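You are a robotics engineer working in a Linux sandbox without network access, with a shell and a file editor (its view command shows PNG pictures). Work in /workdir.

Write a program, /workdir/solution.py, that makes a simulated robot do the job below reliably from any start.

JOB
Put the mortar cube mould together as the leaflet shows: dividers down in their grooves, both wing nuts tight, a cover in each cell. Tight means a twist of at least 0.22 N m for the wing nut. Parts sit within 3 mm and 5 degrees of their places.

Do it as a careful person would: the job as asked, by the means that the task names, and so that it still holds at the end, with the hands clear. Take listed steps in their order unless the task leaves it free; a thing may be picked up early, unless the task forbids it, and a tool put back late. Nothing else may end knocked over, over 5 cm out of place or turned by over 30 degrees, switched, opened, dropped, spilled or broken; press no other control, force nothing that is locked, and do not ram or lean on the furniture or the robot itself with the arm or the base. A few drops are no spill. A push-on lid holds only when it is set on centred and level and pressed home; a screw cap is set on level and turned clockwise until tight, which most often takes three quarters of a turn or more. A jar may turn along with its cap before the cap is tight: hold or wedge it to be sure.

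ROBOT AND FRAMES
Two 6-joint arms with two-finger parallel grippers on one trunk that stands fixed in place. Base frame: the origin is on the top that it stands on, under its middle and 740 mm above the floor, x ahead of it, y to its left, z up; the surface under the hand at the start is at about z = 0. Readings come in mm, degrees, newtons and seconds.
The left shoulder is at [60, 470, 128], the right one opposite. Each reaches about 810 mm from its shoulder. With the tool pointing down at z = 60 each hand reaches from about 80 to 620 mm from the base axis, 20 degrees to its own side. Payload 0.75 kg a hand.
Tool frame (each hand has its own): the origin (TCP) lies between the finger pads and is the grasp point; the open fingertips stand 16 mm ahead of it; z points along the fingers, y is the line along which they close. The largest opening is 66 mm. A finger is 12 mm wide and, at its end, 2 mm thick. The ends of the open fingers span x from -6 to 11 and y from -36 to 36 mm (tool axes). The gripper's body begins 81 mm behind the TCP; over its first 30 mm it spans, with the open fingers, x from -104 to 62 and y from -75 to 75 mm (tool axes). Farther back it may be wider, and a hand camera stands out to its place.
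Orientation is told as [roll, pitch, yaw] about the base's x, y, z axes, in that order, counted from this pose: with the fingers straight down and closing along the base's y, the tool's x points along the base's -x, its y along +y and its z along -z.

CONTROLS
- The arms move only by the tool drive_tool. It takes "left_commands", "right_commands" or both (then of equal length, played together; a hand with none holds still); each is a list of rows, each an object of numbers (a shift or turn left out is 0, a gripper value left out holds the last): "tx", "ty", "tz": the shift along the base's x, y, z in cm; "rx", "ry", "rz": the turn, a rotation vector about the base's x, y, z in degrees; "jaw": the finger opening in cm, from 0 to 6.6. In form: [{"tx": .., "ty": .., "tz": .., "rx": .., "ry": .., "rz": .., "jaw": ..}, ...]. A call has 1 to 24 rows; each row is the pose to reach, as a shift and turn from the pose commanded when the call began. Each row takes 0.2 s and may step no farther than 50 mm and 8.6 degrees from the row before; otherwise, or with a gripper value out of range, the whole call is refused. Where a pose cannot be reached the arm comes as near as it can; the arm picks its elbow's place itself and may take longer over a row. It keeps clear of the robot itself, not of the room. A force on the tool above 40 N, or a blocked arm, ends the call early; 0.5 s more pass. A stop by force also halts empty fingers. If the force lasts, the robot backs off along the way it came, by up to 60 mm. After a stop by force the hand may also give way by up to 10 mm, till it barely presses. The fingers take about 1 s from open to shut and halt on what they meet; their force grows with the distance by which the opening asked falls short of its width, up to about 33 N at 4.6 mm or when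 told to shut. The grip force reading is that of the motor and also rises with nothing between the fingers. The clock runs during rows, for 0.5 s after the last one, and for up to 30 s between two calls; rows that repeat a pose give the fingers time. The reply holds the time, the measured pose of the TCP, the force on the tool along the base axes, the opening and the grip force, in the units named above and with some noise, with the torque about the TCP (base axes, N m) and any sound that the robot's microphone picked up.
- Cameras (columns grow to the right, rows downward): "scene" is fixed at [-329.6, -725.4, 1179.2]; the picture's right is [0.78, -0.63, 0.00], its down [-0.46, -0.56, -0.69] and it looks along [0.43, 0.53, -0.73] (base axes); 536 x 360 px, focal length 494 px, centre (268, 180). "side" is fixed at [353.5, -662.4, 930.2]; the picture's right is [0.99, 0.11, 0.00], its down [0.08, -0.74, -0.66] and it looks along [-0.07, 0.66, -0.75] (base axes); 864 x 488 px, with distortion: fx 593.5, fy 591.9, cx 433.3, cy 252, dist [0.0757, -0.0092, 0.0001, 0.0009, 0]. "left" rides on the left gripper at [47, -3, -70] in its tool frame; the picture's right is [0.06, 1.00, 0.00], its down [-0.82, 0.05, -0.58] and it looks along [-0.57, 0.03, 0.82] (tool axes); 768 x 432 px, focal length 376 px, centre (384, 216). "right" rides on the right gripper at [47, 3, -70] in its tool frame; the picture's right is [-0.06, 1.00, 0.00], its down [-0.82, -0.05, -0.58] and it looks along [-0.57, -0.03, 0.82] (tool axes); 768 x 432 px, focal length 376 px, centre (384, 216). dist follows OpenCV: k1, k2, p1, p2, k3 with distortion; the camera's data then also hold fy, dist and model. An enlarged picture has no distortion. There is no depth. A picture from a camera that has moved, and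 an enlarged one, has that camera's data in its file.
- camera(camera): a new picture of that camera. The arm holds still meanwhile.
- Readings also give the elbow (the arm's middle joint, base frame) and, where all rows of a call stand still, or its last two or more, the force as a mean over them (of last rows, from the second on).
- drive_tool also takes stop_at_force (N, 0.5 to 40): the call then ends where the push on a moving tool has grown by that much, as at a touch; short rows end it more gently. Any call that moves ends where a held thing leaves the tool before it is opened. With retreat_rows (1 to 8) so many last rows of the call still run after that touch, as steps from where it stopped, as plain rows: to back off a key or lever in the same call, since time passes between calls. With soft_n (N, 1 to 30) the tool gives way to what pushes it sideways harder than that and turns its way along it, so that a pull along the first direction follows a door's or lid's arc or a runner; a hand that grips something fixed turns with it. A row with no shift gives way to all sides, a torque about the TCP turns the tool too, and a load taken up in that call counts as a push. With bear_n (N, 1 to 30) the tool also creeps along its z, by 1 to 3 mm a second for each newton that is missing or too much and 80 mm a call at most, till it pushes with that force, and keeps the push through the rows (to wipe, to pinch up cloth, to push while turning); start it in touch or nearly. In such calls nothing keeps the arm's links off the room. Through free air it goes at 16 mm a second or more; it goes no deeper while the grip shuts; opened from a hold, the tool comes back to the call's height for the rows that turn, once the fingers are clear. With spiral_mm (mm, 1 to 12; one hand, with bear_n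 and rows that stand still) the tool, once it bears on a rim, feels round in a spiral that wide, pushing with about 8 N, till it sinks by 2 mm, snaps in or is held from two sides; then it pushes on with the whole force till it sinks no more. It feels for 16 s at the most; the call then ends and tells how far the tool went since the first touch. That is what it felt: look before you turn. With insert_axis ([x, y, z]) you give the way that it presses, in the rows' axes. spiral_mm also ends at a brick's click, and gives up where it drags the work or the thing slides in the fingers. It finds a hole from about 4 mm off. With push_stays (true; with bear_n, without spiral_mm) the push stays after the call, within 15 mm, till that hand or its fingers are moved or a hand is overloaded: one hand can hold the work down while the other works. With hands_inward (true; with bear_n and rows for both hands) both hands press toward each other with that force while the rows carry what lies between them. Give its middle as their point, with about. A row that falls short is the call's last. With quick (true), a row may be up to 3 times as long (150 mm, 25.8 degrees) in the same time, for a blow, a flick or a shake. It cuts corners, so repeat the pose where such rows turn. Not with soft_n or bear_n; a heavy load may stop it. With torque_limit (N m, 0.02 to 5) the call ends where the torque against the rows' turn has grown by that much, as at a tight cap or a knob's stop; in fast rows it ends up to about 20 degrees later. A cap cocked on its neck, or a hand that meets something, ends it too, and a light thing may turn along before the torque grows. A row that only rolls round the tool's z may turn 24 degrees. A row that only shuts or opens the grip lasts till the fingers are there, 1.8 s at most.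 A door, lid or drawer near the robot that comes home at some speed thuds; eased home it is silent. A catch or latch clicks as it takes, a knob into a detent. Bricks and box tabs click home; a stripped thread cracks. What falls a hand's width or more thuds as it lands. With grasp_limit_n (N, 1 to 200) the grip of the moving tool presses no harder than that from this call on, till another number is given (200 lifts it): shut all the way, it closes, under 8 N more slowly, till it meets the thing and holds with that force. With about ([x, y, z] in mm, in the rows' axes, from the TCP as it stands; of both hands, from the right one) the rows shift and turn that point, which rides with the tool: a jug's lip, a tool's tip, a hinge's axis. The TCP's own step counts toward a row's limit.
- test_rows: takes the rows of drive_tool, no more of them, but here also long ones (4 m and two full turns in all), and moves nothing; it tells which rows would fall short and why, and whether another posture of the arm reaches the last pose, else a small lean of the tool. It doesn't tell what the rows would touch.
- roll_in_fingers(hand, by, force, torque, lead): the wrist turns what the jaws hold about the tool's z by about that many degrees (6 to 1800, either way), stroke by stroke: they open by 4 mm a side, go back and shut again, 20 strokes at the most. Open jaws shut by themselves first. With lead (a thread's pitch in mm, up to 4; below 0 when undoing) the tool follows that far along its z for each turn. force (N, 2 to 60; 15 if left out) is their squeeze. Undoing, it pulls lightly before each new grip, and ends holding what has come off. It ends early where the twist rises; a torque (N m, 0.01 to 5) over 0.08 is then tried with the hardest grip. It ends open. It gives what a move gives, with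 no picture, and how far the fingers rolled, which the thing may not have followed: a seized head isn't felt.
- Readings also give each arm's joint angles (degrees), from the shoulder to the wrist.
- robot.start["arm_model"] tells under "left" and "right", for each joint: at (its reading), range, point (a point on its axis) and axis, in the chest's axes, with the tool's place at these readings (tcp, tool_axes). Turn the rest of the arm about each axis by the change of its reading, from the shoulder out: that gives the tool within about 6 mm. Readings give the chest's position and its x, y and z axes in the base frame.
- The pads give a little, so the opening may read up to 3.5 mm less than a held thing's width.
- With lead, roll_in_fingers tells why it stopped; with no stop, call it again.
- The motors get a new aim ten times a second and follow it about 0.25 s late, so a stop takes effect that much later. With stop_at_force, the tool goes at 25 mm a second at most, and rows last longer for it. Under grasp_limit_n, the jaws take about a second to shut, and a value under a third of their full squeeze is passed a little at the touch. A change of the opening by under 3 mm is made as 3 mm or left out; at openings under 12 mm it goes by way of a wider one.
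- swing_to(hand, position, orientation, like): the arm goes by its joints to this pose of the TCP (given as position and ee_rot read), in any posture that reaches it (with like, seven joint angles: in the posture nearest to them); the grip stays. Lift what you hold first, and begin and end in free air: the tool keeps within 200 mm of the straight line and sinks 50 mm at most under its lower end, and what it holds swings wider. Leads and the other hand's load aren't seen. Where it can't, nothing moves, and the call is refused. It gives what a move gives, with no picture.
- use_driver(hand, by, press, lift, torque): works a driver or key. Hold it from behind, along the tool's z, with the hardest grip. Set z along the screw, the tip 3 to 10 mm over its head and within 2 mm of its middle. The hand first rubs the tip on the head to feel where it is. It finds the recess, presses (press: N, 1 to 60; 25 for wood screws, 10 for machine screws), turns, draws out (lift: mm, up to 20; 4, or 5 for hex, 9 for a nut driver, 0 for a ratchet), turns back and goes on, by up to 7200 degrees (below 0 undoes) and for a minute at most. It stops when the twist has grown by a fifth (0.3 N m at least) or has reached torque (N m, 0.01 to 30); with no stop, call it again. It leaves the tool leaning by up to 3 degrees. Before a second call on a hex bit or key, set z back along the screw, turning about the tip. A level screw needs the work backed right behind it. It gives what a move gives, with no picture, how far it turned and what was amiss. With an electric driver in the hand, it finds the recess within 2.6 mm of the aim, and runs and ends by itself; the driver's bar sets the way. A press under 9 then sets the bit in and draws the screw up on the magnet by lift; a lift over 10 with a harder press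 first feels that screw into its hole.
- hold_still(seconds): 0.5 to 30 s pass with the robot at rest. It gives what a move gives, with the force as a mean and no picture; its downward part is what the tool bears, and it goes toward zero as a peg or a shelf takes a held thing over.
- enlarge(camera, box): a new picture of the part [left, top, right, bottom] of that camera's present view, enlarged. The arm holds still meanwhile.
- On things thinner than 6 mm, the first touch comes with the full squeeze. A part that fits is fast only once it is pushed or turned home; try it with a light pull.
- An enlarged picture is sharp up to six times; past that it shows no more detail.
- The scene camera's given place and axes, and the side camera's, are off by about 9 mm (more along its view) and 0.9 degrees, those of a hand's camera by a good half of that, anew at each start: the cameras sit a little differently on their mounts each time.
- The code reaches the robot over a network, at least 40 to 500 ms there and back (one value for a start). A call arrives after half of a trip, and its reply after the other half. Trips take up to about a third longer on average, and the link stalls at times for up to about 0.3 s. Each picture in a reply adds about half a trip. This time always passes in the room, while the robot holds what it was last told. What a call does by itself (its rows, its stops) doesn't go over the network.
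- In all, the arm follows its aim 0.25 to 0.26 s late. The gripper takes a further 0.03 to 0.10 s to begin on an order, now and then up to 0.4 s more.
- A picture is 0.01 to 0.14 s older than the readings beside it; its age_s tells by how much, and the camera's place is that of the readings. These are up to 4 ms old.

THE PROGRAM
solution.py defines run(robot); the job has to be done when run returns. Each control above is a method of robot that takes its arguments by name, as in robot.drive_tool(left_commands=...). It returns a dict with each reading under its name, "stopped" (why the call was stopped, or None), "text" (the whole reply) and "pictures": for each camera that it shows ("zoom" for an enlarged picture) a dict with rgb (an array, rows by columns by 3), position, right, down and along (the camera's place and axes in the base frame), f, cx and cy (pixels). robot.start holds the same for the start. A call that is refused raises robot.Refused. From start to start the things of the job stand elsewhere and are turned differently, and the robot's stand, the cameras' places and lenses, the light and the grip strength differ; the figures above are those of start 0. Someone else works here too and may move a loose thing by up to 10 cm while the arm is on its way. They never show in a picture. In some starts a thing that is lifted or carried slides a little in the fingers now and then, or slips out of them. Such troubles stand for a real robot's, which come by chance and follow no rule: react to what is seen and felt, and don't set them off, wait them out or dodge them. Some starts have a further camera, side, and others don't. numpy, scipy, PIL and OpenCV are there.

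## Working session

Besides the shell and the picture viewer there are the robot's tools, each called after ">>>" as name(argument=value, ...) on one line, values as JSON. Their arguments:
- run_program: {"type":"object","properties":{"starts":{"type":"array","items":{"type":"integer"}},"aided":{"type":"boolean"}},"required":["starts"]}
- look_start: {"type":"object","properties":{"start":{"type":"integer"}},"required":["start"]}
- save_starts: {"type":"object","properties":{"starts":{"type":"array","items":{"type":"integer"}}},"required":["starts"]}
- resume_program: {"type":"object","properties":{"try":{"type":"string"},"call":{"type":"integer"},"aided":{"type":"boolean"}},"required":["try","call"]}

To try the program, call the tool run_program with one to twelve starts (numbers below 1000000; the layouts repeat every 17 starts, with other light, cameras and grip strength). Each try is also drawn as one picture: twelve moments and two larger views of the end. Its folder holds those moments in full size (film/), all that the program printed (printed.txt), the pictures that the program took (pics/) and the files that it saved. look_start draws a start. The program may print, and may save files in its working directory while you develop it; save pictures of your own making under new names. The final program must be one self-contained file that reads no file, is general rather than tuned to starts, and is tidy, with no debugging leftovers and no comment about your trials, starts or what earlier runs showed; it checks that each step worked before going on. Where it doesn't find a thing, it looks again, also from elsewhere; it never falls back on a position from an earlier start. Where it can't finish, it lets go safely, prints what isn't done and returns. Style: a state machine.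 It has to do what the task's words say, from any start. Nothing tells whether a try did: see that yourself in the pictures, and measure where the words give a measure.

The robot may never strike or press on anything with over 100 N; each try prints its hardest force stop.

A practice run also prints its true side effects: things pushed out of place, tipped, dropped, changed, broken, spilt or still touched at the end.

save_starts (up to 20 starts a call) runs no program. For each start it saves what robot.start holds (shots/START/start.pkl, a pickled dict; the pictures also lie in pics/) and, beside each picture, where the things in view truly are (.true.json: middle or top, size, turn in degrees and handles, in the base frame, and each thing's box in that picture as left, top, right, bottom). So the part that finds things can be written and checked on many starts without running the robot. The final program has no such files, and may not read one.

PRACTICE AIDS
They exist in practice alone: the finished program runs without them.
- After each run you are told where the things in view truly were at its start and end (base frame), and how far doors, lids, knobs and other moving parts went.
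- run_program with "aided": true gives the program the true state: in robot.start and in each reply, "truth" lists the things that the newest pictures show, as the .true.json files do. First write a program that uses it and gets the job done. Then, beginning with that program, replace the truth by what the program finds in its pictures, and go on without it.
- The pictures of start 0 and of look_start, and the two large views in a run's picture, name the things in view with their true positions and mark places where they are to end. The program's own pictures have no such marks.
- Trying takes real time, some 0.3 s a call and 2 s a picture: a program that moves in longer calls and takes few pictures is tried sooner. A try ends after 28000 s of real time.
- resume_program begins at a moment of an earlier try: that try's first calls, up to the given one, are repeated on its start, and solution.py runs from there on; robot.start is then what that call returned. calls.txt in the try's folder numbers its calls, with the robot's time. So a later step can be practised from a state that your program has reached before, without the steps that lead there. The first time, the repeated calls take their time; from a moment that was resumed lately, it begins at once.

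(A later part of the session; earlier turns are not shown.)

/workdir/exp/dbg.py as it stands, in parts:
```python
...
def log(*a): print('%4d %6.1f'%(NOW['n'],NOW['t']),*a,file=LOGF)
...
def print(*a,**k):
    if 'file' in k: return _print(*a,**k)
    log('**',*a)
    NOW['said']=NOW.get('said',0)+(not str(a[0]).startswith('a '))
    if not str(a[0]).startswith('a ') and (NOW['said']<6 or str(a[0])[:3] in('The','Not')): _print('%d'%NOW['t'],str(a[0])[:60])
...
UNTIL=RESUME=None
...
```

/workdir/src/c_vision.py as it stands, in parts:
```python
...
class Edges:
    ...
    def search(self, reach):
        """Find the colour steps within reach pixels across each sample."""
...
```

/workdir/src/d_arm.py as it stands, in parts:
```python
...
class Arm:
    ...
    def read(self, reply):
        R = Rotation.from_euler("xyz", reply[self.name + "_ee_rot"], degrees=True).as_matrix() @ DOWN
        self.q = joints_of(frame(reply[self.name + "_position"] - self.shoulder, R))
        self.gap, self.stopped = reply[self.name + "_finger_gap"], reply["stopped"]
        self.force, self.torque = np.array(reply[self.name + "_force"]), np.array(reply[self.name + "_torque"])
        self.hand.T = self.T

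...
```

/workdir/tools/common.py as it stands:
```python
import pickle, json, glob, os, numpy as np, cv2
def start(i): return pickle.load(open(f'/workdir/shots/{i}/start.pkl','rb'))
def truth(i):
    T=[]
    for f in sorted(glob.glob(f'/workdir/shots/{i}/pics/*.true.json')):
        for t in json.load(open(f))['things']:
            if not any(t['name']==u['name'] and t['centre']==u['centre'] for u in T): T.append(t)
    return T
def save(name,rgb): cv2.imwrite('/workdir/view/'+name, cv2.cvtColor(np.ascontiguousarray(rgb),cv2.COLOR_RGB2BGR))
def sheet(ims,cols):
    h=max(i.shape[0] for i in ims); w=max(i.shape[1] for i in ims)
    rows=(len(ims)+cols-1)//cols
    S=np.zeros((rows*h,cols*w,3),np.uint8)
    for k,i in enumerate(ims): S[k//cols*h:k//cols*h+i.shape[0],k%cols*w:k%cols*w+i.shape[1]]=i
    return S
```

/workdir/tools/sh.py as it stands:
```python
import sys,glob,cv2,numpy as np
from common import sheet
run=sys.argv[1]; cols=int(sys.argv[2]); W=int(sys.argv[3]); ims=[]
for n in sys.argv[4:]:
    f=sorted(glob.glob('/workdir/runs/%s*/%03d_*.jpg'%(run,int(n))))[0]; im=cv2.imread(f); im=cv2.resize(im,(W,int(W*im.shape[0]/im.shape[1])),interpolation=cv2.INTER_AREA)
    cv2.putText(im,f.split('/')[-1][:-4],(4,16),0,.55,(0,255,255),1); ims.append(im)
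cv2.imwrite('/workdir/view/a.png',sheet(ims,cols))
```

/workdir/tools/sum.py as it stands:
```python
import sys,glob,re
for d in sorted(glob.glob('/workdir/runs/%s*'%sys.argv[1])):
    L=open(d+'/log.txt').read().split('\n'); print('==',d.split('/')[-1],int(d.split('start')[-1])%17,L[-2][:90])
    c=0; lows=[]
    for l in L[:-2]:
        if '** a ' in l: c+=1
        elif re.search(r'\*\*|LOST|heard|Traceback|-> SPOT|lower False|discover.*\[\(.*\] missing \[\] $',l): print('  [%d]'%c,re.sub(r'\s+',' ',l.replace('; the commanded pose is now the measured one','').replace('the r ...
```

```bash
cd /workdir; python tools/sum.py 033 | cut -c1-170 | head -150
```

```text
== 033_start62 11  953 1559.5 ** The mould is together.
== 033_start68 0  930 1423.9 ** Not done: wing nut, cover, cover, cover, tightening the wing nuts
  [3]  218 289.1 ** reach: the divider has moved a little
  [3]  259 362.8 ** insert: the divider has slid in the fingers
  [3]  294 430.6 ** insert: the divider has slid in the fingers
  [3]  320 482.1 ** insert: the divider has slid in the fingers
  [4]  390 592.5 lower False [-8.2 0.5 0.9 1.0 9.0 -0.7] F [5.4 -8.7 -1.1]
  [4]  411 626.4 lower False [-3.6 6.6 -1.8 6.3 4.2 -0.7] F [1.9 -2.2 -2.7]
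  [4]  441 662.8 ** insert: the divider has slid in the fingers
  [4]  461 687.5 lower False [-2.4 -4.5 54.2 -0.2 -0.6 0.3] F [6.9 -12.6 0.8]
  [6]  584 893.9 lower False [-1.4 -0.2 30.1 0.1 3.4 0.3] F [6.5 12.1 2.7]
  [6]  598 911.3 ** release: the collar does not sit right
  [10]  763 1135.7 plan wing nut right at [168 73 9] -> SPOT [296 -120 9] tilt 30/30 q3 88/115 cost 12.1 early 0 3.7s
  [10]  765 1144.8 LOST wing nut [168 73 9] [0.01 239.68]
  [10]  765 1144.8 ** reach: the wing nut is not where it was
  [10]  781 1159.0 plan wing nut right at [170 4 9] -> SPOT [210 -62 9] tilt 20/20 q3 80/95 cost 12.7 early 0 3.4s
  [10]  793 1185.7 plan wing nut right at [173 8 34] -> SPOT [210 -62 9] tilt 35/5 q3 72/102 cost 9.5 early 0 3.9s
  [10]  808 1218.6 ** reach: the wing nut has moved a little
  [10]  827 1241.1 ** carry: the left hand was stopped: stopped in row 8 (left hand): the held thing left the tool
  [10]  843 1249.9 plan wing nut right at [161 -40 9] -> SPOT [190 90 3] tilt 40/30 q3 135/88 cost 8.9 early 0 3.4s
  [10]  847 1267.3 LOST wing nut [161 -40 9] [0.10 249.26]
  [10]  847 1267.3 ** reach: the wing nut is not where it was
  [10]  866 1294.5 discover 0.7s [('wing nut', '[162 -39 9]')] missing [] 
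  [10]  868 1294.5 plan wing nut right at [162 -39 9] -> SPOT [190 90 3] tilt 30/40 q3 129/91 cost 9.1 early 0 3.5s
  [10]  870 1303.7 ** reach: the wing nut has moved a little
  [10]  874 1306.9 plan wing nut right at [162 -39 9] -> SPOT [190 90 3] tilt 30/40 q3 127/90 cost 8.7 early 0 3.6s
  [10]  887 1330.3 plan wing nut right at [161 -41 30] -> SPOT [190 90 3] tilt 32/40 q3 118/93 cost 7.4 early 0 3.5s
  [10]  915 1384.5 ** carry: the left hand was stopped: stopped in row 9 (left hand): the held thing left the tool
  [10]  921 1393.4 LOST cover [229 202 0] [0.28 435.08]
  [10]  921 1393.4 discover 1.0s [('cover', '[231 205 0]'), ('wing nut', '[236 160 9]')] missing [] 
  [10]  921 1393.4 ** choose: no way is found to take a wing nut to its place
  [10]  923 1400.9 ** choose: no way is found to take a wing nut to its place
  [10]  925 1406.7 ** choose: no way is found to take a wing nut to its place
  [10]  927 1412.9 ** choose: no way is found to take a wing nut to its place
== 033_start73 5  311  594.9 ** Not done: divider, divider, divider, divider, collar, spacer, spacer, wing 
  [2]  212 356.6 LOST divider [354 71 54] [0.08 260.79]
  [2]  212 356.6 ** insert: the divider is not seen in the hand
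  [2]  216 366.3 LOST divider [353 71 77] [0.18 236.63]
  [2]  216 366.3 ** carry: the divider is not seen in the hand
  [2]  220 375.4 LOST divider [355 70 86] [0.01 259.31]
  [2]  220 375.4 ** carry: the divider is not seen in the hand
  [2]  224 384.5 LOST divider [355 71 91] [0.02 316.67]
  [2]  224 384.5 ** carry: the divider is not seen in the hand
  [2]  228 393.5 LOST divider [355 72 99] [0.11 240.03]
  [2]  228 393.5 ** carry: the divider is not seen in the hand
  [2]  232 402.3 LOST divider [356 71 109] [0.00 245.40]
  [2]  232 402.3 ** carry: the divider is not seen in the hand
  [2]  236 411.2 LOST divider [356 73 115] [0.14 248.08]
  [2]  236 411.2 ** carry: the divider is not seen in the hand
  [2]  240 420.4 LOST divider [356 72 127] [0.01 250.81]
  [2]  240 420.4 ** carry: the divider is not seen in the hand
  [2]  244 429.8 LOST divider [356 72 134] [0.02 252.09]
  [2]  244 429.8 ** carry: the divider is not seen in the hand
  [2]  248 439.2 LOST divider [357 71 142] [0.03 253.70]
  [2]  248 439.2 ** carry: the divider is not seen in the hand
  [2]  252 448.6 LOST divider [357 71 150] [0.17 248.73]
  [2]  252 448.6 ** carry: the divider is not seen in the hand
  [2]  284 526.1 lower False [-0.8 -1.9 52.0 -1.0 0.2 0.0] F [-3.2 2.6 -3.9]
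  [2]  307 579.9 ** release: the divider does not sit right
== 033_start75 7  895 1167.4 ** Not done: divider, divider, divider, divider, collar, spacer, spacer, wing 
  [2]  197 293.8 lower False [0.8 -0.2 52.9 -2.8 0.3 0.6] F [6.4 -6.6 0.1]
  [2]  209 304.1 lower False [-0.0 0.1 51.9 -3.2 -0.1 0.4] F [3.5 -4.6 -2.4]
  [2]  227 320.5 ** insert: the divider has slid in the fingers
  [2]  247 336.8 lower False [-0.4 -0.5 50.4 -5.8 0.2 -0.4] F [1.7 -3.4 -1.5]
  [2]  259 347.7 ** insert: the divider has slid in the fingers
  [2]  286 398.5 ** insert: the divider has slid in the fingers
  [2]  306 441.4 lower False [1.9 1.3 51.2 5.3 -0.2 0.2] F [-1.4 1.5 -4.6]
  [2]  324 477.0 lower False [-1.1 -1.1 55.0 0.6 -0.0 0.3] F [0.1 0.1 -2.8]
  [2]  342 517.4 lower False [0.2 -2.5 53.3 -0.5 -0.2 -0.1] F [6.7 -8.2 1.1]
  [2]  354 544.1 ** insert: the divider has slid in the fingers
  [2]  374 586.5 lower False [0.0 -0.3 52.8 2.3 0.1 0.2] F [3.8 -3.7 -0.1]
  [2]  386 613.6 lower False [-0.8 0.3 53.5 2.0 0.1 0.2] F [5.3 -7.1 1.4]
  [2]  404 650.9 lower False [0.4 -1.7 51.5 1.8 -0.4 -0.1] F [2.6 -1.0 -2.0]
  [2]  422 689.6 ** insert: the divider has slid in the fingers
  [2]  456 739.9 lower False [-0.5 -0.6 54.3 -5.1 -0.4 0.5] F [6.2 -7.7 1.7]
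  [2]  480 762.0 ** insert: the divider has slid in the fingers
  [2]  500 780.9 lower False [1.3 1.0 55.7 -2.3 0.2 -0.3] F [2.9 -2.2 -1.8]
  [2]  512 791.5 lower False [2.0 0.8 55.3 -2.8 -0.5 0.4] F [-6.6 7.4 -5.4]
  [2]  524 801.9 lower False [1.6 -0.3 54.3 -2.9 -0.2 0.2] F [-0.4 -0.6 -3.2]
  [2]  548 823.4 ** insert: the divider has slid in the fingers
  [2]  568 839.9 lower False [0.8 0.1 54.7 -2.9 0.1 -0.2] F [6.5 -9.8 1.3]
  [2]  580 850.0 lower False [1.0 4.7 55.9 -0.6 0.0 0.0] F [3.6 -6.9 1.3]
  [2]  604 870.5 lower False [1.8 -0.1 52.6 -2.0 -0.6 0.7] F [3.2 -6.0 -0.5]
  [2]  616 881.3 ** insert: the divider has slid in the fingers
  [2]  636 897.4 lower False [-0.2 0.5 53.2 -2.1 0.4 -0.4] F [3.6 -7.0 -1.0]
  [2]  654 912.1 lower False [0.9 -1.1 50.8 -4.2 -0.1 0.2] F [3.6 -6.6 -2.7]
  [2]  678 933.8 lower False [1.2 1.3 51.8 -0.4 -0.2 -0.3] F [-2.7 4.4 -4.9]
  [2]  708 960.4 ** insert: the divider has slid in the fingers
  [2]  728 977.9 lower False [0.6 3.5 53.1 0.1 0.3 -0.1] F [1.7 -4.8 -1.4]
  [2]  752 998.5 lower False [1.7 1.1 52.4 -2.2 -0.1 -0.7] F [2.5 -7.7 -1.9]
  [2]  764 1008.7 lower False [3.1 2.4 53.0 0.1 0.1 -0.7] F [1.3 -3.0 -3.1]
  [2]  776 1023.1 lower False [0.1 -1.3 51.5 -1.8 0.1 -0.6] F [1.2 -2.4 -3.9]
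  [2]  794 1043.9 ** insert: the divider has slid in the fingers
  [2]  799 1047.9 plan divider left at [328 148 75] -> SPOT [190 330 0] tilt 2/44 q3 87/129 cost 7.5 early 0 1.2s
  [2]  843 1107.4 lower False [0.5 0.9 53.2 -2.7 -0.1 0.4] F [1.5 -2.5 -3.2]
  [2]  855 1117.7 lower False [0.6 1.2 53.7 -2.8 0.0 0.0] F [-0.1 1.5 -3.3]
  [2]  867 1127.7 lower False [0.3 2.2 52.6 -0.9 -0.1 -0.3] F [0.9 -2.1 -2.9]
  [2]  879 1138.2 ** insert: the divider has slid in the fingers
  [2]  884 1142.4 plan divider left at [329 95 79] -> SPOT [190 110 0] tilt 7/14 q3 72/110 cost 0.6 early 0 0.6s
== 033_start76 8 1003 1647.8 ** The mould is together.
  [1]  126 203.1 ** carry: the left hand was stopped: stopped in row 17 (left hand): the held thing left the tool
  [1]  136 214.7 LOST wall [272 299 0] [0.15 339.38]
  [1]  136 214.7 ** reach: the wall is not where it was
  [1]  145 227.5 LOST wall [272 299 0] [0.15 346.24]
  [1]  145 227.5 ** reach: the wall is not where it was
  [1]  154 240.6 LOST wall [272 299 0] [0.15 344.20]
  [1]  154 240.6 ** reach: the wall is not where it was
  [1]  163 253.8 LOST wall [272 299 0] [0.13 332.84]
  [1]  163 253.8 ** reach: the wall is not where it was
  [2]  227 335.9 ** insert: the divider has slid in the fingers
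  [2]  232 340.1 plan divider left at [304 249 78] -> SPOT [430 130 0] tilt 4/26 q3 113/85 cost 5.9 early 0 1.9s
  [10]  594 849.7 lower False [0.1 -1.2 5.9 -6.4 0.6 -0.8] F [2.7 6.7 -2.5]
== 033_start77 9 1942 3522.0 ** Not done: spacer, spacer, wing nut, wing nut, cover, cover, cover, tighteni
  [1]  135 209.2 plan wall right at [454 -62 0] -> SPOT [190 50 0] tilt 20/20 q3 64/78 cost 7.4 early 0 0.6s
  [1]  151 236.5 plan wall right at [454 -62 32] -> SPOT [190 50 0] tilt 19/22 q3 58/80 cost 6.5 early 0 0.6s
  [3]  297 433.4 ** insert: the divider has slid in the fingers
  [3]  317 458.4 lower False [-4.0 1.7 47.1 2.7 3.0 -0.3] F [6.4 -9.7 0.6]
  [3]  344 487.1 lower False [-0.7 -1.1 34.7 5.4 3.5 0.0] F [-1.2 1.7 -4.3]
  [3]  359 506.8 lower False [2.7 3.9 38.3 0.6 -0.3 0.1] F [5.6 -9.7 0.4]
  [3]  371 520.3 ** insert: the divider has slid in the fingers
  [3]  410 570.7 ** insert: the divider has slid in the fingers
  [3]  454 617.0 ** insert: the divider has slid in the fingers
  [3]  480 645.3 lower False [0.8 0.3 57.2 -0.9 0.2 0.0] F [4.7 -6.0 0.6]
  [3]  507 677.8 ** insert: the divider has slid in the fingers
  [3]  519 698.5 ** insert: the divider has slid in the fingers
  [3]  542 728.6 lower False [0.5 0.6 38.8 0.3 -0.2 0.2] F [2.8 -3.2 -3.3]
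  [3]  546 732.8 ** insert: the divider has slid in the fingers
  [3]  554 741.3 ** carry: the divider has slid in the fingers
  [6]  693 933.5 ** reach: the collar has moved a little
  [7]  780 1089.1 LOST spacer [339 140 70] [0.05 162.58]
  [7]  780 1089.1 ** release: the spacer does not sit right
  [7]  916 1347.2 LOST spacer [335 -112 70] [0.06 132.84]
  [7]  916 1347.2 ** release: the spacer does not sit right
  [7] 1021 1574.8 ** choose: no way is found to take a spacer to its place
  [7] 1055 1638.7 LOST wing nut [407 -299 9] [0.26 222.31]
  [7] 1123 1790.3 ** choose: no way is found to take a spacer to its place
  [7] 1225 2004.2 ** choose: no way is found to take a spacer to its place
  [7] 1327 2220.2 ** choose: no way is found to take a spacer to its place
  [7] 1361 2284.9 LOST wing nut [407 -299 9] [0.27 222.48]
  [7] 1429 2438.8 ** choose: no way is found to take a spacer to its place
  [7] 1531 2652.4 ** choose: no way is found to take a spacer to its place
  [7] 1565 2717.1 LOST wing nut [408 -299 9] [0.23 201.32]
  [7] 1633 2871.7 ** choose: no way is found to take a spacer to its place
  [7] 1735 3083.4 ** choose: no way is found to take a spacer to its place
  [7] 1769 3147.2 LOST wing nut [408 -299 9] [0.23 187.39]
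  [7] 1837 3297.3 ** choose: no way is found to take a spacer to its place
  [7] 1871 3361.0 LOST wing nut [408 -299 9] [0.25 222.91]
  [7] 1939 3514.0 ** choose: no way is found to take a spacer to its place
== 033_start78 10 1182 2253.3 ** The mould is together.
  [1]  114 182.7 plan wall right at [480 -46 0] -> SPOT [310 -90 0] tilt 20/20 q3 62/99 cost 9.1 early 0 0.9s
```

```bash
cd /workdir
python - <<'EOF'
import re,glob
for d in ('033_start68','033_start81'):
    L=open('/workdir/runs/%s/log.txt'%d).read().split('\n'); k=0
    for i,l in enumerate(L):
        if 'divider has slid' in l and k<2:
            k+=1
            for m in L[i-9:i+1]: print(re.sub(r'\s+',' ',re.sub(r'dq \[.*?\] err \[.*?\]|sup \[.*?\] [\d.]+s','',m))[:190])
            print()
EOF
```

```text
 247 338.4 look#75 x9 l hand [0.3 -0.2 0.2 -0.1 0.0 -0.0] | divider [-0.0 0.0 -0.1 -0.1 0.6 0.2] sup [0.40 260.27] gap 5.5 truth [352.0, 87.0, 83.0] yaw 90.0 tilt 0 (me [365 110 83] 89)
 248 347.4 slide [0.3 0.2 0.4] F [-0 1 4] push
 250 347.4 look#77 x9 l hand [0.2 -0.1 -0.1 0.0 -0.1 0.1] | divider [-0.3 -0.0 0.7 0.4 -0.2 -0.3] sup [0.48 243.37] gap 5.5 truth [352.0, 87.0, 66.0] yaw 90.0 tilt 1 (me [364 111 66] 90)
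 251 356.0 slide [0.8 -0.4 1.2] F [2 -3 5] push
 253 356.0 look#79 x1 l hand [0.0 -0.1 -0.0 -0.1 -0.0 -0.0] | divider [-0.0 0.0 0.1 0.1 -0.6 0.1] sup [0.78 171.81] gap 5.5 truth [353.0, 86.0, 52.0] yaw 90.0 tilt 1 (me [365 110 51] 89)
 254 359.3 slide [0.7 -0.4 3.3] F [4 -6 12] push
 256 359.3 look#81 x3 l hand [0.1 -0.1 -0.2 -0.0 0.1 -0.0] | divider [-1.8 2.6 3.8 -10.7 -9.7 0.4] sup [0.85 132.13] gap 5.5 truth [353.0, 86.0, 39.0] yaw 90.0 tilt 0 (me [361 105 35] 90)
 257 362.8 slide [-0.7 0.6 -1.9] F [3 -7 -1] 
 259 362.8 look#83 x2 l hand [-0.3 0.4 0.2 0.1 -0.1 -0.0] | divider [-0.3 -0.5 0.8 2.1 -1.6 0.0] sup [0.78 141.19] gap 5.5 truth [352.0, 87.0, 41.0] yaw 90.0 tilt 0 (me [359 106 36] 89)
 259 362.8 ** insert: the divider has slid in the fingers

 282 408.1 look#93 x9 l hand [-0.2 -0.3 0.1 -0.0 0.1 0.1] | divider [0.2 0.0 -0.2 -0.2 0.0 0.1] sup [0.44 280.15] gap 5.5 truth [352.0, 198.0, 82.0] yaw 90.0 tilt 1 (me [365 222 82] 90)
 283 416.6 slide [0.5 0.4 -0.2] F [-1 2 2] push
 285 416.6 look#95 x9 l hand [0.0 0.2 -0.0 0.1 -0.1 0.0] | divider [-0.2 0.0 -0.1 -0.2 0.3 0.4] sup [0.45 238.42] gap 5.5 truth [352.0, 199.0, 65.0] yaw 90.0 tilt 1 (me [364 222 66] 89)
 286 424.7 slide [0.7 -0.3 0.3] F [2 -2 5] push
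 288 424.7 look#97 x1 l hand [0.5 0.2 0.1 -0.0 0.0 -0.0] | divider [0.1 -0.2 0.8 1.1 -1.8 0.4] sup [0.71 163.34] gap 5.5 truth [353.0, 199.0, 50.0] yaw 90.0 tilt 1 (me [365 222 49] 90)
 289 427.8 slide [1.9 -0.2 3.6] F [7 -6 10] push
 291 427.8 look#99 x2 l hand [-0.1 -0.1 -0.1 0.0 0.0 0.0] | divider [-1.4 1.0 2.9 -2.4 -7.1 0.8] sup [0.78 135.43] gap 5.5 truth [353.0, 198.0, 39.0] yaw 90.0 tilt 1 (me [363 221 36] 89)
 292 430.6 slide [-0.5 0.2 -1.7] F [-5 4 -6] 
 294 430.6 look#101 x3 l hand [-0.2 0.1 -0.1 0.1 -0.0 -0.1] | divider [-0.6 0.7 1.4 -3.4 -2.9 0.5] sup [0.77 156.29] gap 5.5 truth [352.0, 199.0, 41.0] yaw 90.0 tilt 1 (me [360 219 37] 89)
 294 430.6 ** insert: the divider has slid in the fingers

 311 531.8 slide [0.5 0.0 0.9] F [-13 25 -8] 
 312 533.0 slide [0.1 -0.1 3.1] F [15 -28 3] 
 312 533.0 entry [0.2 0.1 55.1 -0.0 -0.1 0.1]
 313 535.4 slide [0.6 0.9 -1.8] F [15 -29 2] push
 315 535.4 look#100 x1 l hand [0.2 0.3 0.1 -0.0 -0.1 -0.0] | divider [0.5 0.0 -0.8 0.1 1.0 0.0] sup [0.83 116.14] gap 5.5 truth [359.0, -16.0, 85.0] yaw 87.0 tilt 14 (me [368 -9 81] -92)
 316 539.3 slide [-3.0 -1.6 6.8] F [2 -10 14] push
 318 539.3 look#102 x1 l hand [-0.2 -0.0 0.8 0.0 -0.1 0.0] | divider [-1.2 0.1 -2.3 0.1 3.3 -0.5] sup [0.75 118.14] gap 5.5 truth [356.0, -19.0, 77.0] yaw 87.0 tilt 27 (me [363 -11 74] -92)
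 319 542.6 slide [0.3 0.0 -2.2] F [5 -9 -1] 
 321 542.6 look#104 x1 l hand [0.3 -0.2 -0.8 -0.0 0.0 -0.0] | divider [-0.2 -0.2 0.5 0.8 0.2 0.2] sup [0.72 121.09] gap 5.5 truth [356.0, -19.0, 80.0] yaw 87.0 tilt 28 (me [364 -11 76] -92)
 321 542.6 ** insert: the divider has slid in the fingers

 416 709.8 entry [-0.7 -0.0 51.9 -0.1 -0.1 0.1]
 417 712.0 slide [1.2 0.8 6.0] F [8 14 9] push
 419 712.0 look#138 x9 r hand [0.1 -0.1 -0.2 -0.0 0.0 0.0] | divider [-0.1 -0.0 0.1 -0.5 -0.4 0.3] sup [0.47 258.20] gap 5.5 truth [356.0, -16.0, 88.0] yaw 86.0 tilt 1 (me [368 -9 88] -93)
 420 720.3 slide [0.8 1.2 1.6] F [-2 -3 -5] 
 422 720.3 look#140 x9 r hand [-0.1 0.5 -0.1 -0.2 -0.2 -0.0] | divider [-0.0 -0.0 0.1 -0.1 0.1 -0.0] sup [0.43 254.16] gap 5.5 truth [357.0, -15.0, 94.0] yaw 86.0 tilt 1 (me [369 -8 94] -93)
 422 720.3 lower False [-1.7 2.2 54.8 0.3 -0.0 -0.3] F [-2.0 -2.9 -5.1]
 423 728.5 slide [0.7 0.2 2.5] F [3 6 -7] 
 424 730.0 slide [-1.3 0.3 0.3] F [1 1 3] 
 426 730.0 look#142 x9 r hand [-0.7 -0.8 0.9 0.2 -0.1 0.1] | divider [0.3 0.2 -2.2 0.6 7.9 0.6] sup [0.51 257.98] gap 5.5 truth [353.0, -16.0, 96.0] yaw 87.0 tilt 1 (me [367 -8 98] -93)
 426 730.0 ** insert: the divider has slid in the fingers
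```

```bash
cd /workdir/tools; python sh.py 033_start68 2 700 74 75 80 81; cp ../view/a.png ../view/b.png; python sh.py 033_start81 2 700 99 100 101 102 137 138
```

```text
(no output)
```

View /workdir/view/b.png

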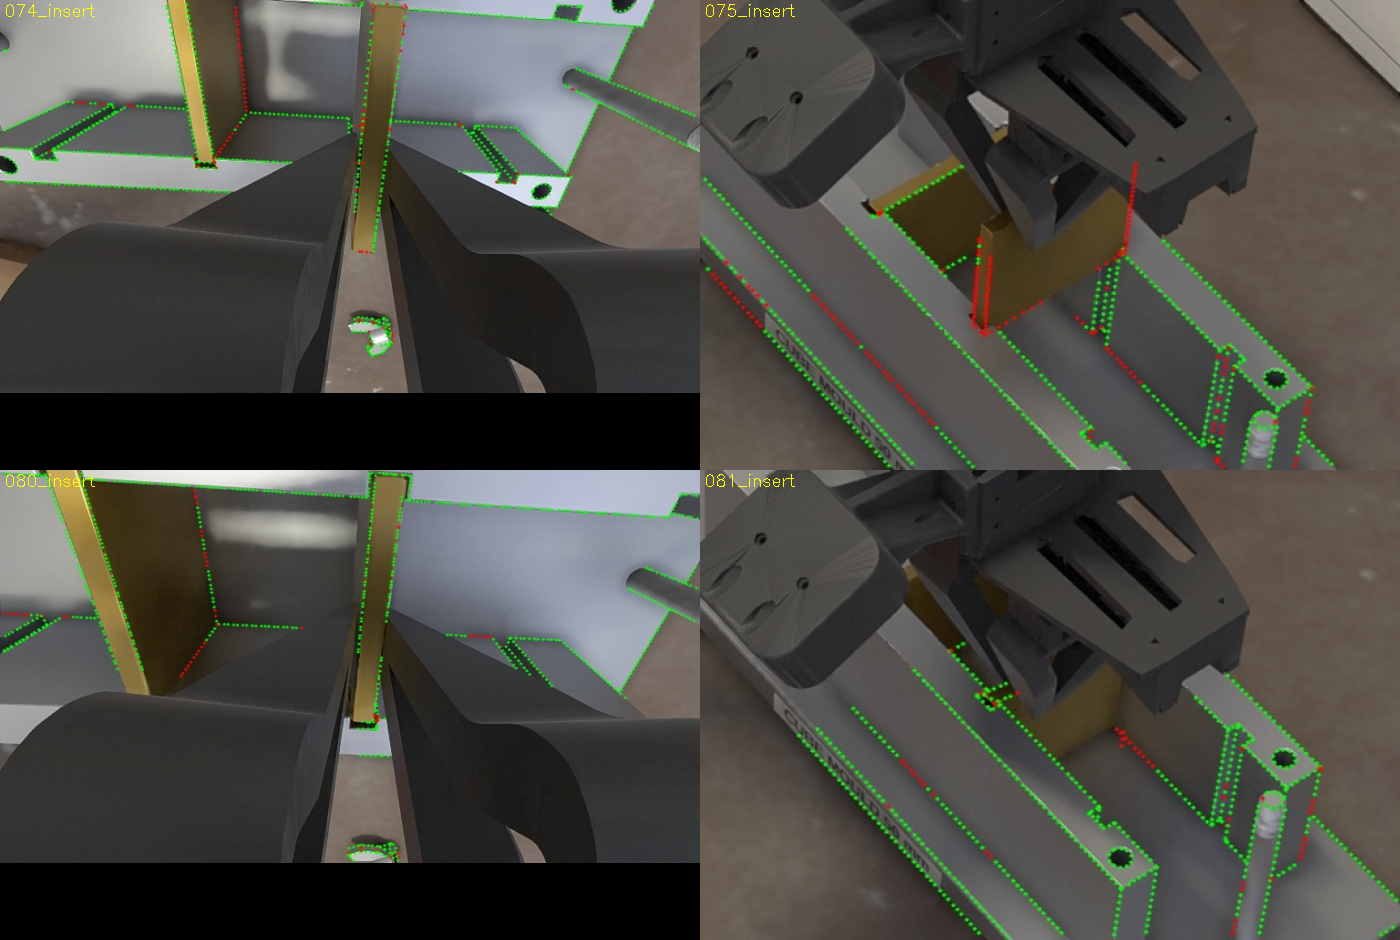

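View /workdir/view/a.png

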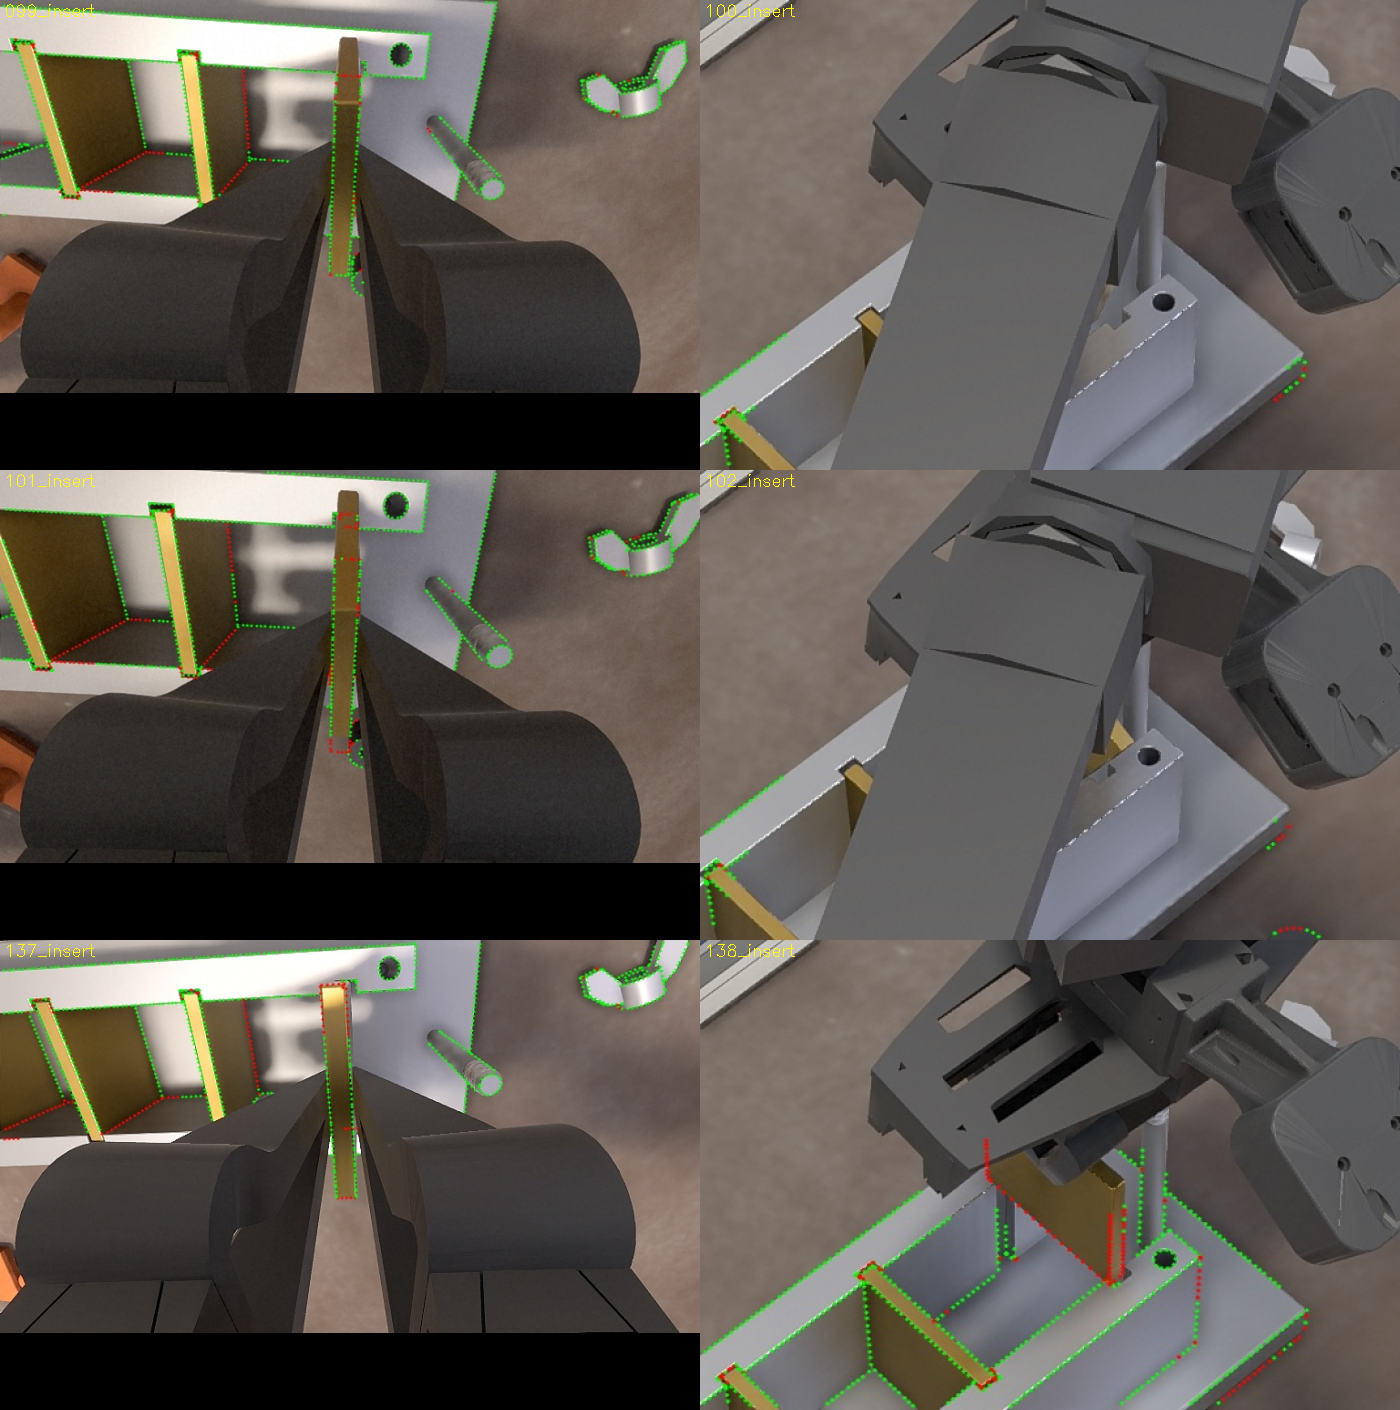

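```bash
cd /workdir; cat > tools/t24.py <<'EOF'
import re,glob,sys,numpy as np
f=lambda s:np.array(s.split(),float)
what=sys.argv[2]
for d in sorted(glob.glob('/workdir/runs/%s*'%sys.argv[1])):
    if d.endswith('75'): continue
    L=open(d+'/log.txt').read().split('\n'); out=[]
    for i,l in enumerate(L):
        m=re.search(r'entry \[(.*?)\]',l)
        if m and '| '+what in L[i+2]:
            e=f(m[1]); t=re.search(r'truth \[(.*?)\] yaw \S+ tilt (\d+)',L[i+2]); z=float(t[1].split(',')[2]); s=f(re.search(r'slide \[(.*?)\]',L[i+1])[1])
            q=[x for x in L[:i] if ' plan ' in x][-1]; q3=re.search(r'q3 \d+/(\d+)',q)[1]
            out.append('q%s(%.1f,%.1f|%.1f)z%.0f%s'%(q3,e[0],e[1],np.hypot(*s[:2]),z,' T'+t[2] if int(t[2])>2 else ''))
    print(d[-2:],' '.join(out[:9]))
EOF
python tools/t24.py 033 divider; python tools/t24.py 030 divider
```

```text
62 q100(0.6,-0.3|1.0)z83 q88(1.0,0.1|0.9)z82 q103(-0.2,-0.4|0.5)z82 q79(-0.1,0.1|1.2)z82
68 q94(-0.4,-0.4|0.4)z82 q82(0.3,0.6|0.7)z83 q107(0.6,0.1|0.7)z82 q108(0.1,-0.5|0.9)z81 q97(0.3,0.6|0.6)z82 q86(-0.5,0.7|0.7)z80 q86(-0.5,0.6|0.4)z83 q86(0.7,-1.0|0.6)z83 q85(0.7,0.1|2.2)z88
73 q76(-0.3,0.7|0.5)z86 T10 q85(0.4,-0.0|0.7)z88 q85(-0.3,-0.4|0.3)z81
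76 q121(0.2,0.7|0.5)z82 q120(0.1,-0.7|1.3)z82 q121(0.7,-0.2|0.2)z83 q124(-0.8,-0.1|0.2)z83
77 q75(-0.2,0.6|0.5)z84 q66(-0.1,-0.1|1.2)z82 q94(0.2,0.0|1.4)z90 T18 q94(-0.1,0.2|0.3)z87 T13 q94(0.1,2.1|1.3)z92 T16 q94(0.6,-1.0|1.4)z91 T14 q60(-1.0,-1.0|1.8)z86 T5 q67(-0.7,0.0|0.5)z82 q66(-0.4,-0.5|0.1)z88
78 q112(-0.5,-0.0|0.8)z81 q105(0.2,0.3|1.3)z88 q105(-0.3,0.9|0.5)z83 q119(-0.1,-0.9|0.9)z87 T4 q119(1.2,-1.0|0.6)z87 T5 q129(-0.6,-0.5|0.7)z84 q133(-0.4,-0.3|2.3)z88 T3 q133(0.4,0.3|1.0)z88 q142(0.2,-0.5|3.8)z88 T3
80 
81 q81(0.0,0.3|1.2)z83 q64(0.5,-0.5|0.5)z83 q59(0.5,-0.3|0.3)z87 T4 q59(0.2,0.1|1.1)z85 T14 q84(-0.1,0.3|0.9)z82 q66(-0.7,-0.0|1.4)z88 q66(0.4,-0.7|0.6)z79 q73(0.2,-0.4|0.5)z91 T20 q73(0.1,0.7|1.6)z89 T19
82 q83(-0.4,0.7|0.5)z81 q101(0.5,0.3|0.8)z82 q101(0.1,0.4|1.5)z89 T7 q101(1.8,-0.5|2.8)z88 q101(-1.8,0.0|3.2)z88 q101(-0.3,0.6|0.9)z82 q90(-0.3,0.2|0.4)z83 q88(-0.3,-0.1|2.2)z87 T4 q88(-0.3,-0.6|0.8)z83
83 q83(-0.8,-0.3|0.9)z88 q83(0.9,-0.1|0.7)z83 q67(-0.2,0.8|0.7)z82 q101(-0.0,-0.8|0.4)z83 q63(1.0,-0.5|1.5)z86 T6 q62(0.5,0.1|1.0)z83
84 q100(-0.3,0.0|1.4)z88 q100(0.4,0.7|0.8)z81 q90(0.9,0.1|0.5)z82 q117(0.4,-0.2|0.4)z80 q68(-0.1,-0.4|0.9)z84
52 q92(-0.3,0.2|0.8)z81 q79(-0.4,-0.2|0.8)z82 q109(0.9,-0.1|0.4)z82 q109(-1.1,-0.2|0.9)z81 q54(0.4,0.3|0.4)z86
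55 q96(0.7,-0.6|0.6)z84 q85(0.3,-0.1|0.1)z82 q97(0.2,-0.7|0.8)z82 q60(0.3,-0.9|0.3)z85
57 q102(-0.3,-0.0|0.5)z83 q89(-0.0,-0.1|2.7)z89 q89(0.5,0.3|0.5)z81 q118(-0.7,0.3|1.1)z81 q68(-0.2,-0.2|0.4)z83
62 q100(-0.1,0.0|0.6)z83 q88(0.2,0.5|0.6)z83 q116(0.5,-0.5|0.7)z82 q66(0.7,0.4|0.9)z81
```

```bash
cd /workdir; grep -n "wall" runs/033_start75/log.txt | head -8 | cut -c1-230; grep -n -A12 "plan collar" runs/033_start77/log.txt | grep -v slide | cut -c1-230 | head -24; grep -n -B12 "collar is in" runs/033_start77/log.txt | grep -v slide| cut -c1-230
```

```text
2:  33   41.1   discover 5.8s [('plate', '[330 61 0]'), ('collar', '[322 -196 0]'), ('cover', '[200 210 0]'), ('cover', '[426 484 0]'), ('cover', '[396 312 0]'), ('rack', '[296 352 0]'), ('wall', '[414 8 0]'), ('wall', '[459 220 0
22:  88  158.2   plan wall left at [461 229 0] -> seat [296 65 14] tilt 0/0 q3 82/85 cost 0.8 early 0 0.1s
24:  90  164.5   look#15 x1 l hand [0.9 0.3 -0.1 0.1 0.0 0.1] sup [0.84 912.88] 0.3s | wall [0.1 -0.2 0.0 0.0 0.0 -0.1] sup [0.85 327.07] gap 29.6 truth [482.0, 239.0, 25.0] yaw -84.0 tilt 0 (me [461 229 25] 97)
27:  99  175.9   look#17 x1 l hand [-0.5 0.2 -1.5 0.2 0.5 -0.1] sup [0.82 3360.38] 0.7s | wall [1.9 -0.4 2.0 -0.5 -0.2 -0.1] sup [0.82 648.96] gap 13.7 truth [485.0, 239.0, 50.0] yaw -84.0 tilt 1 (me [463 228 50] 97)
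28: 100  175.9   plan wall left at [463 228 25] -> seat [296 65 14] tilt 0/1 q3 78/86 cost 0.4 early 0 0.0s
29: 103  181.5   look#19 x1 l hand [-1.0 -0.1 1.0 -0.1 -0.4 -0.0] sup [0.87 3357.84] 0.6s | wall [-1.4 0.1 -0.8 -0.2 -0.3 0.2] sup [0.79 877.86] gap 13.7 truth [318.0, 80.0, 67.0] yaw -91.0 tilt 0 (me [297 69 67] 89)
33: 107  184.3   look#21 x1 l hand [0.7 0.0 0.1 -0.0 -0.1 -0.1] sup [0.87 3278.98] 0.6s | wall [0.1 0.0 -0.2 -0.1 0.3 -0.0] sup [0.74 887.26] gap 13.7 truth [317.0, 75.0, 60.0] yaw -91.0 tilt 1 (me [295 63 59] 90)
38: 112  188.9   look#23 x1 l hand [0.5 -0.1 -0.2 -0.1 -0.1 0.0] sup [0.87 3203.51] 0.5s | wall [-0.2 -0.1 -0.0 0.3 0.1 -0.1] sup [0.77 857.38] gap 13.7 truth [318.0, 76.0, 50.0] yaw -91.0 tilt 0 (me [297 65 50] 89)
477: 689  919.5   plan collar right at [313 -232 0] -> seat [337 14 64] tilt 20/20 q3 103/66 cost 1.7 early 24 0.1s
478- 689  919.5 REACH
479- 693  933.5   look#272 x3 r hand [-0.7 -2.2 0.3 -0.3 0.3 0.2] sup [0.77 763.14] 0.5s | collar [0.7 17.9 0.0 0.0 0.0 0.3] sup [0.75 626.90] gap 19.5 truth [393.0, -186.0, 10.0] yaw 0.0 tilt 0 (me [314 -214 10] 0)
480- 693  933.5 ** reach: the collar has moved a little
481- 693  933.5 RECOVER
482: 697  936.5   plan collar right at [314 -214 0] -> seat [337 14 64] tilt 20/20 q3 99/70 cost 1.6 early 24 0.0s
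483- 697  936.5 REACH
484- 700  945.0   look#273 x1 r hand [0.2 -1.4 0.3 -0.0 0.1 -0.1] sup [0.78 747.29] 0.2s | collar [0.3 -0.9 0.0 0.0 0.0 0.1] sup [0.75 597.94] gap 19.5 truth [393.0, -186.0, 10.0] yaw 0.0 tilt 0 (me [314 -215 10] 0)
485- 700  945.0 GRASP
486- 709  959.8 CARRY
487- 711  959.8   look#275 x9 r hand [-0.7 -0.5 0.3 -0.2 0.1 0.1] sup [0.55 3053.12] 4.7s | collar [0.8 -0.1 1.9 -0.5 0.1 -0.2] sup [0.27 1262.12] gap 3.5 truth [393.0, -186.0, 35.0] yaw 0.0 tilt 0 (me [314 -215 34] 0)
488: 712  959.8   plan collar right at [314 -215 24] -> seat [337 14 64] tilt 20/20 q3 98/69 cost 0.9 early 24 0.0s
489- 716  972.3   look#277 x4 r hand [-0.2 0.5 -1.1 -0.1 0.1 -0.1] sup [0.76 3240.65] 2.9s | collar [-0.3 0.1 0.6 -0.2 0.1 -0.1] sup [0.71 752.79] gap 3.5 truth [356.0, -12.0, 123.0] yaw -90.0 tilt 1 (me [335 15 124] -90)
490- 716  972.3 INSERT
493- 720  977.7   look#279 x1 r hand [0.3 -0.1 0.1 0.0 -0.0 0.1] sup [0.75 3398.43] 0.7s | collar [1.0 0.0 0.2 0.2 0.1 0.1] sup [0.70 748.78] gap 3.5 truth [358.0, -13.0, 114.0] yaw -91.0 tilt 1 (me [338 15 115] -91)
496- 722  980.9   entry [0.8 0.1 35.4 0.1 -0.0 -0.1]
498- 725  982.9   look#281 x1 r hand [-0.2 0.4 0.0 0.1 -0.1 0.0] sup [0.73 3379.51] 0.7s | collar [1.1 -0.1 0.2 0.1 0.1 -0.1] sup [0.71 807.27] gap 3.5 truth [356.0, -14.0, 100.0] yaw -90.0 tilt 1 (me [335 15 100] -90)
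500- 728  985.2   look#283 x1 r hand [0.3 -0.2 0.0 -0.1 -0.0 -0.2] sup [0.75 3229.11] 0.7s | collar [-3.6 0.1 -0.6 -0.4 0.2 -0.2] sup [0.74 749.88] gap 3.5 truth [356.0, -15.0, 96.0] yaw -91.0 tilt 1 (me [335 11 96] -90)
493- 720  977.7   look#279 x1 r hand [0.3 -0.1 0.1 0.0 -0.0 0.1] sup [0.75 3398.43] 0.7s | collar [1.0 0.0 0.2 0.2 0.1 0.1] sup [0.70 748.78] gap 3.5 truth [358.0, -13.0, 114.0] yaw -91.0 tilt 1 (me [338 15 115] -91)
496- 722  980.9   entry [0.8 0.1 35.4 0.1 -0.0 -0.1]
498- 725  982.9   look#281 x1 r hand [-0.2 0.4 0.0 0.1 -0.1 0.0] sup [0.73 3379.51] 0.7s | collar [1.1 -0.1 0.2 0.1 0.1 -0.1] sup [0.71 807.27] gap 3.5 truth [356.0, -14.0, 100.0] yaw -90.0 tilt 1 (me [335 15 100] -90)
500- 728  985.2   look#283 x1 r hand [0.3 -0.2 0.0 -0.1 -0.0 -0.2] sup [0.75 3229.11] 0.7s | collar [-3.6 0.1 -0.6 -0.4 0.2 -0.2] sup [0.74 749.88] gap 3.5 truth [356.0, -15.0, 96.0] yaw -91.0 tilt 1 (me [335 11 96] -90)
501- 728  985.2   lower True [2.9 -1.7 22.0 0.1 0.3 0.4] F [2.5 5.4 3.8]
502- 728  985.2 RELEASE
503- 733  990.8   look#285 x3 r hand [-0.1 0.0 -0.0 -0.0 0.1 0.1] sup [0.75 4072.18] 2.1s | collar [-0.2 -2.6 0.9 0.6 1.1 0.3] sup [0.66 1106.33] gap 20.5 truth [355.0, -15.0, 74.0] yaw -91.0 tilt 0 (me [334 14 75] -91)
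504- 733  990.8   takes True [-0.2 -2.6  0.9  0.6  1.1  0.3]
505: 733  990.8 ** a collar is in place
```

```bash
cd /workdir/tools; python sh.py 033_start77 2 700 272 273 274 275 284 285; cp ../view/a.png ../view/b.png; python sh.py 033_start75 2 700 15 17 16 19
```

```text
(no output)
```

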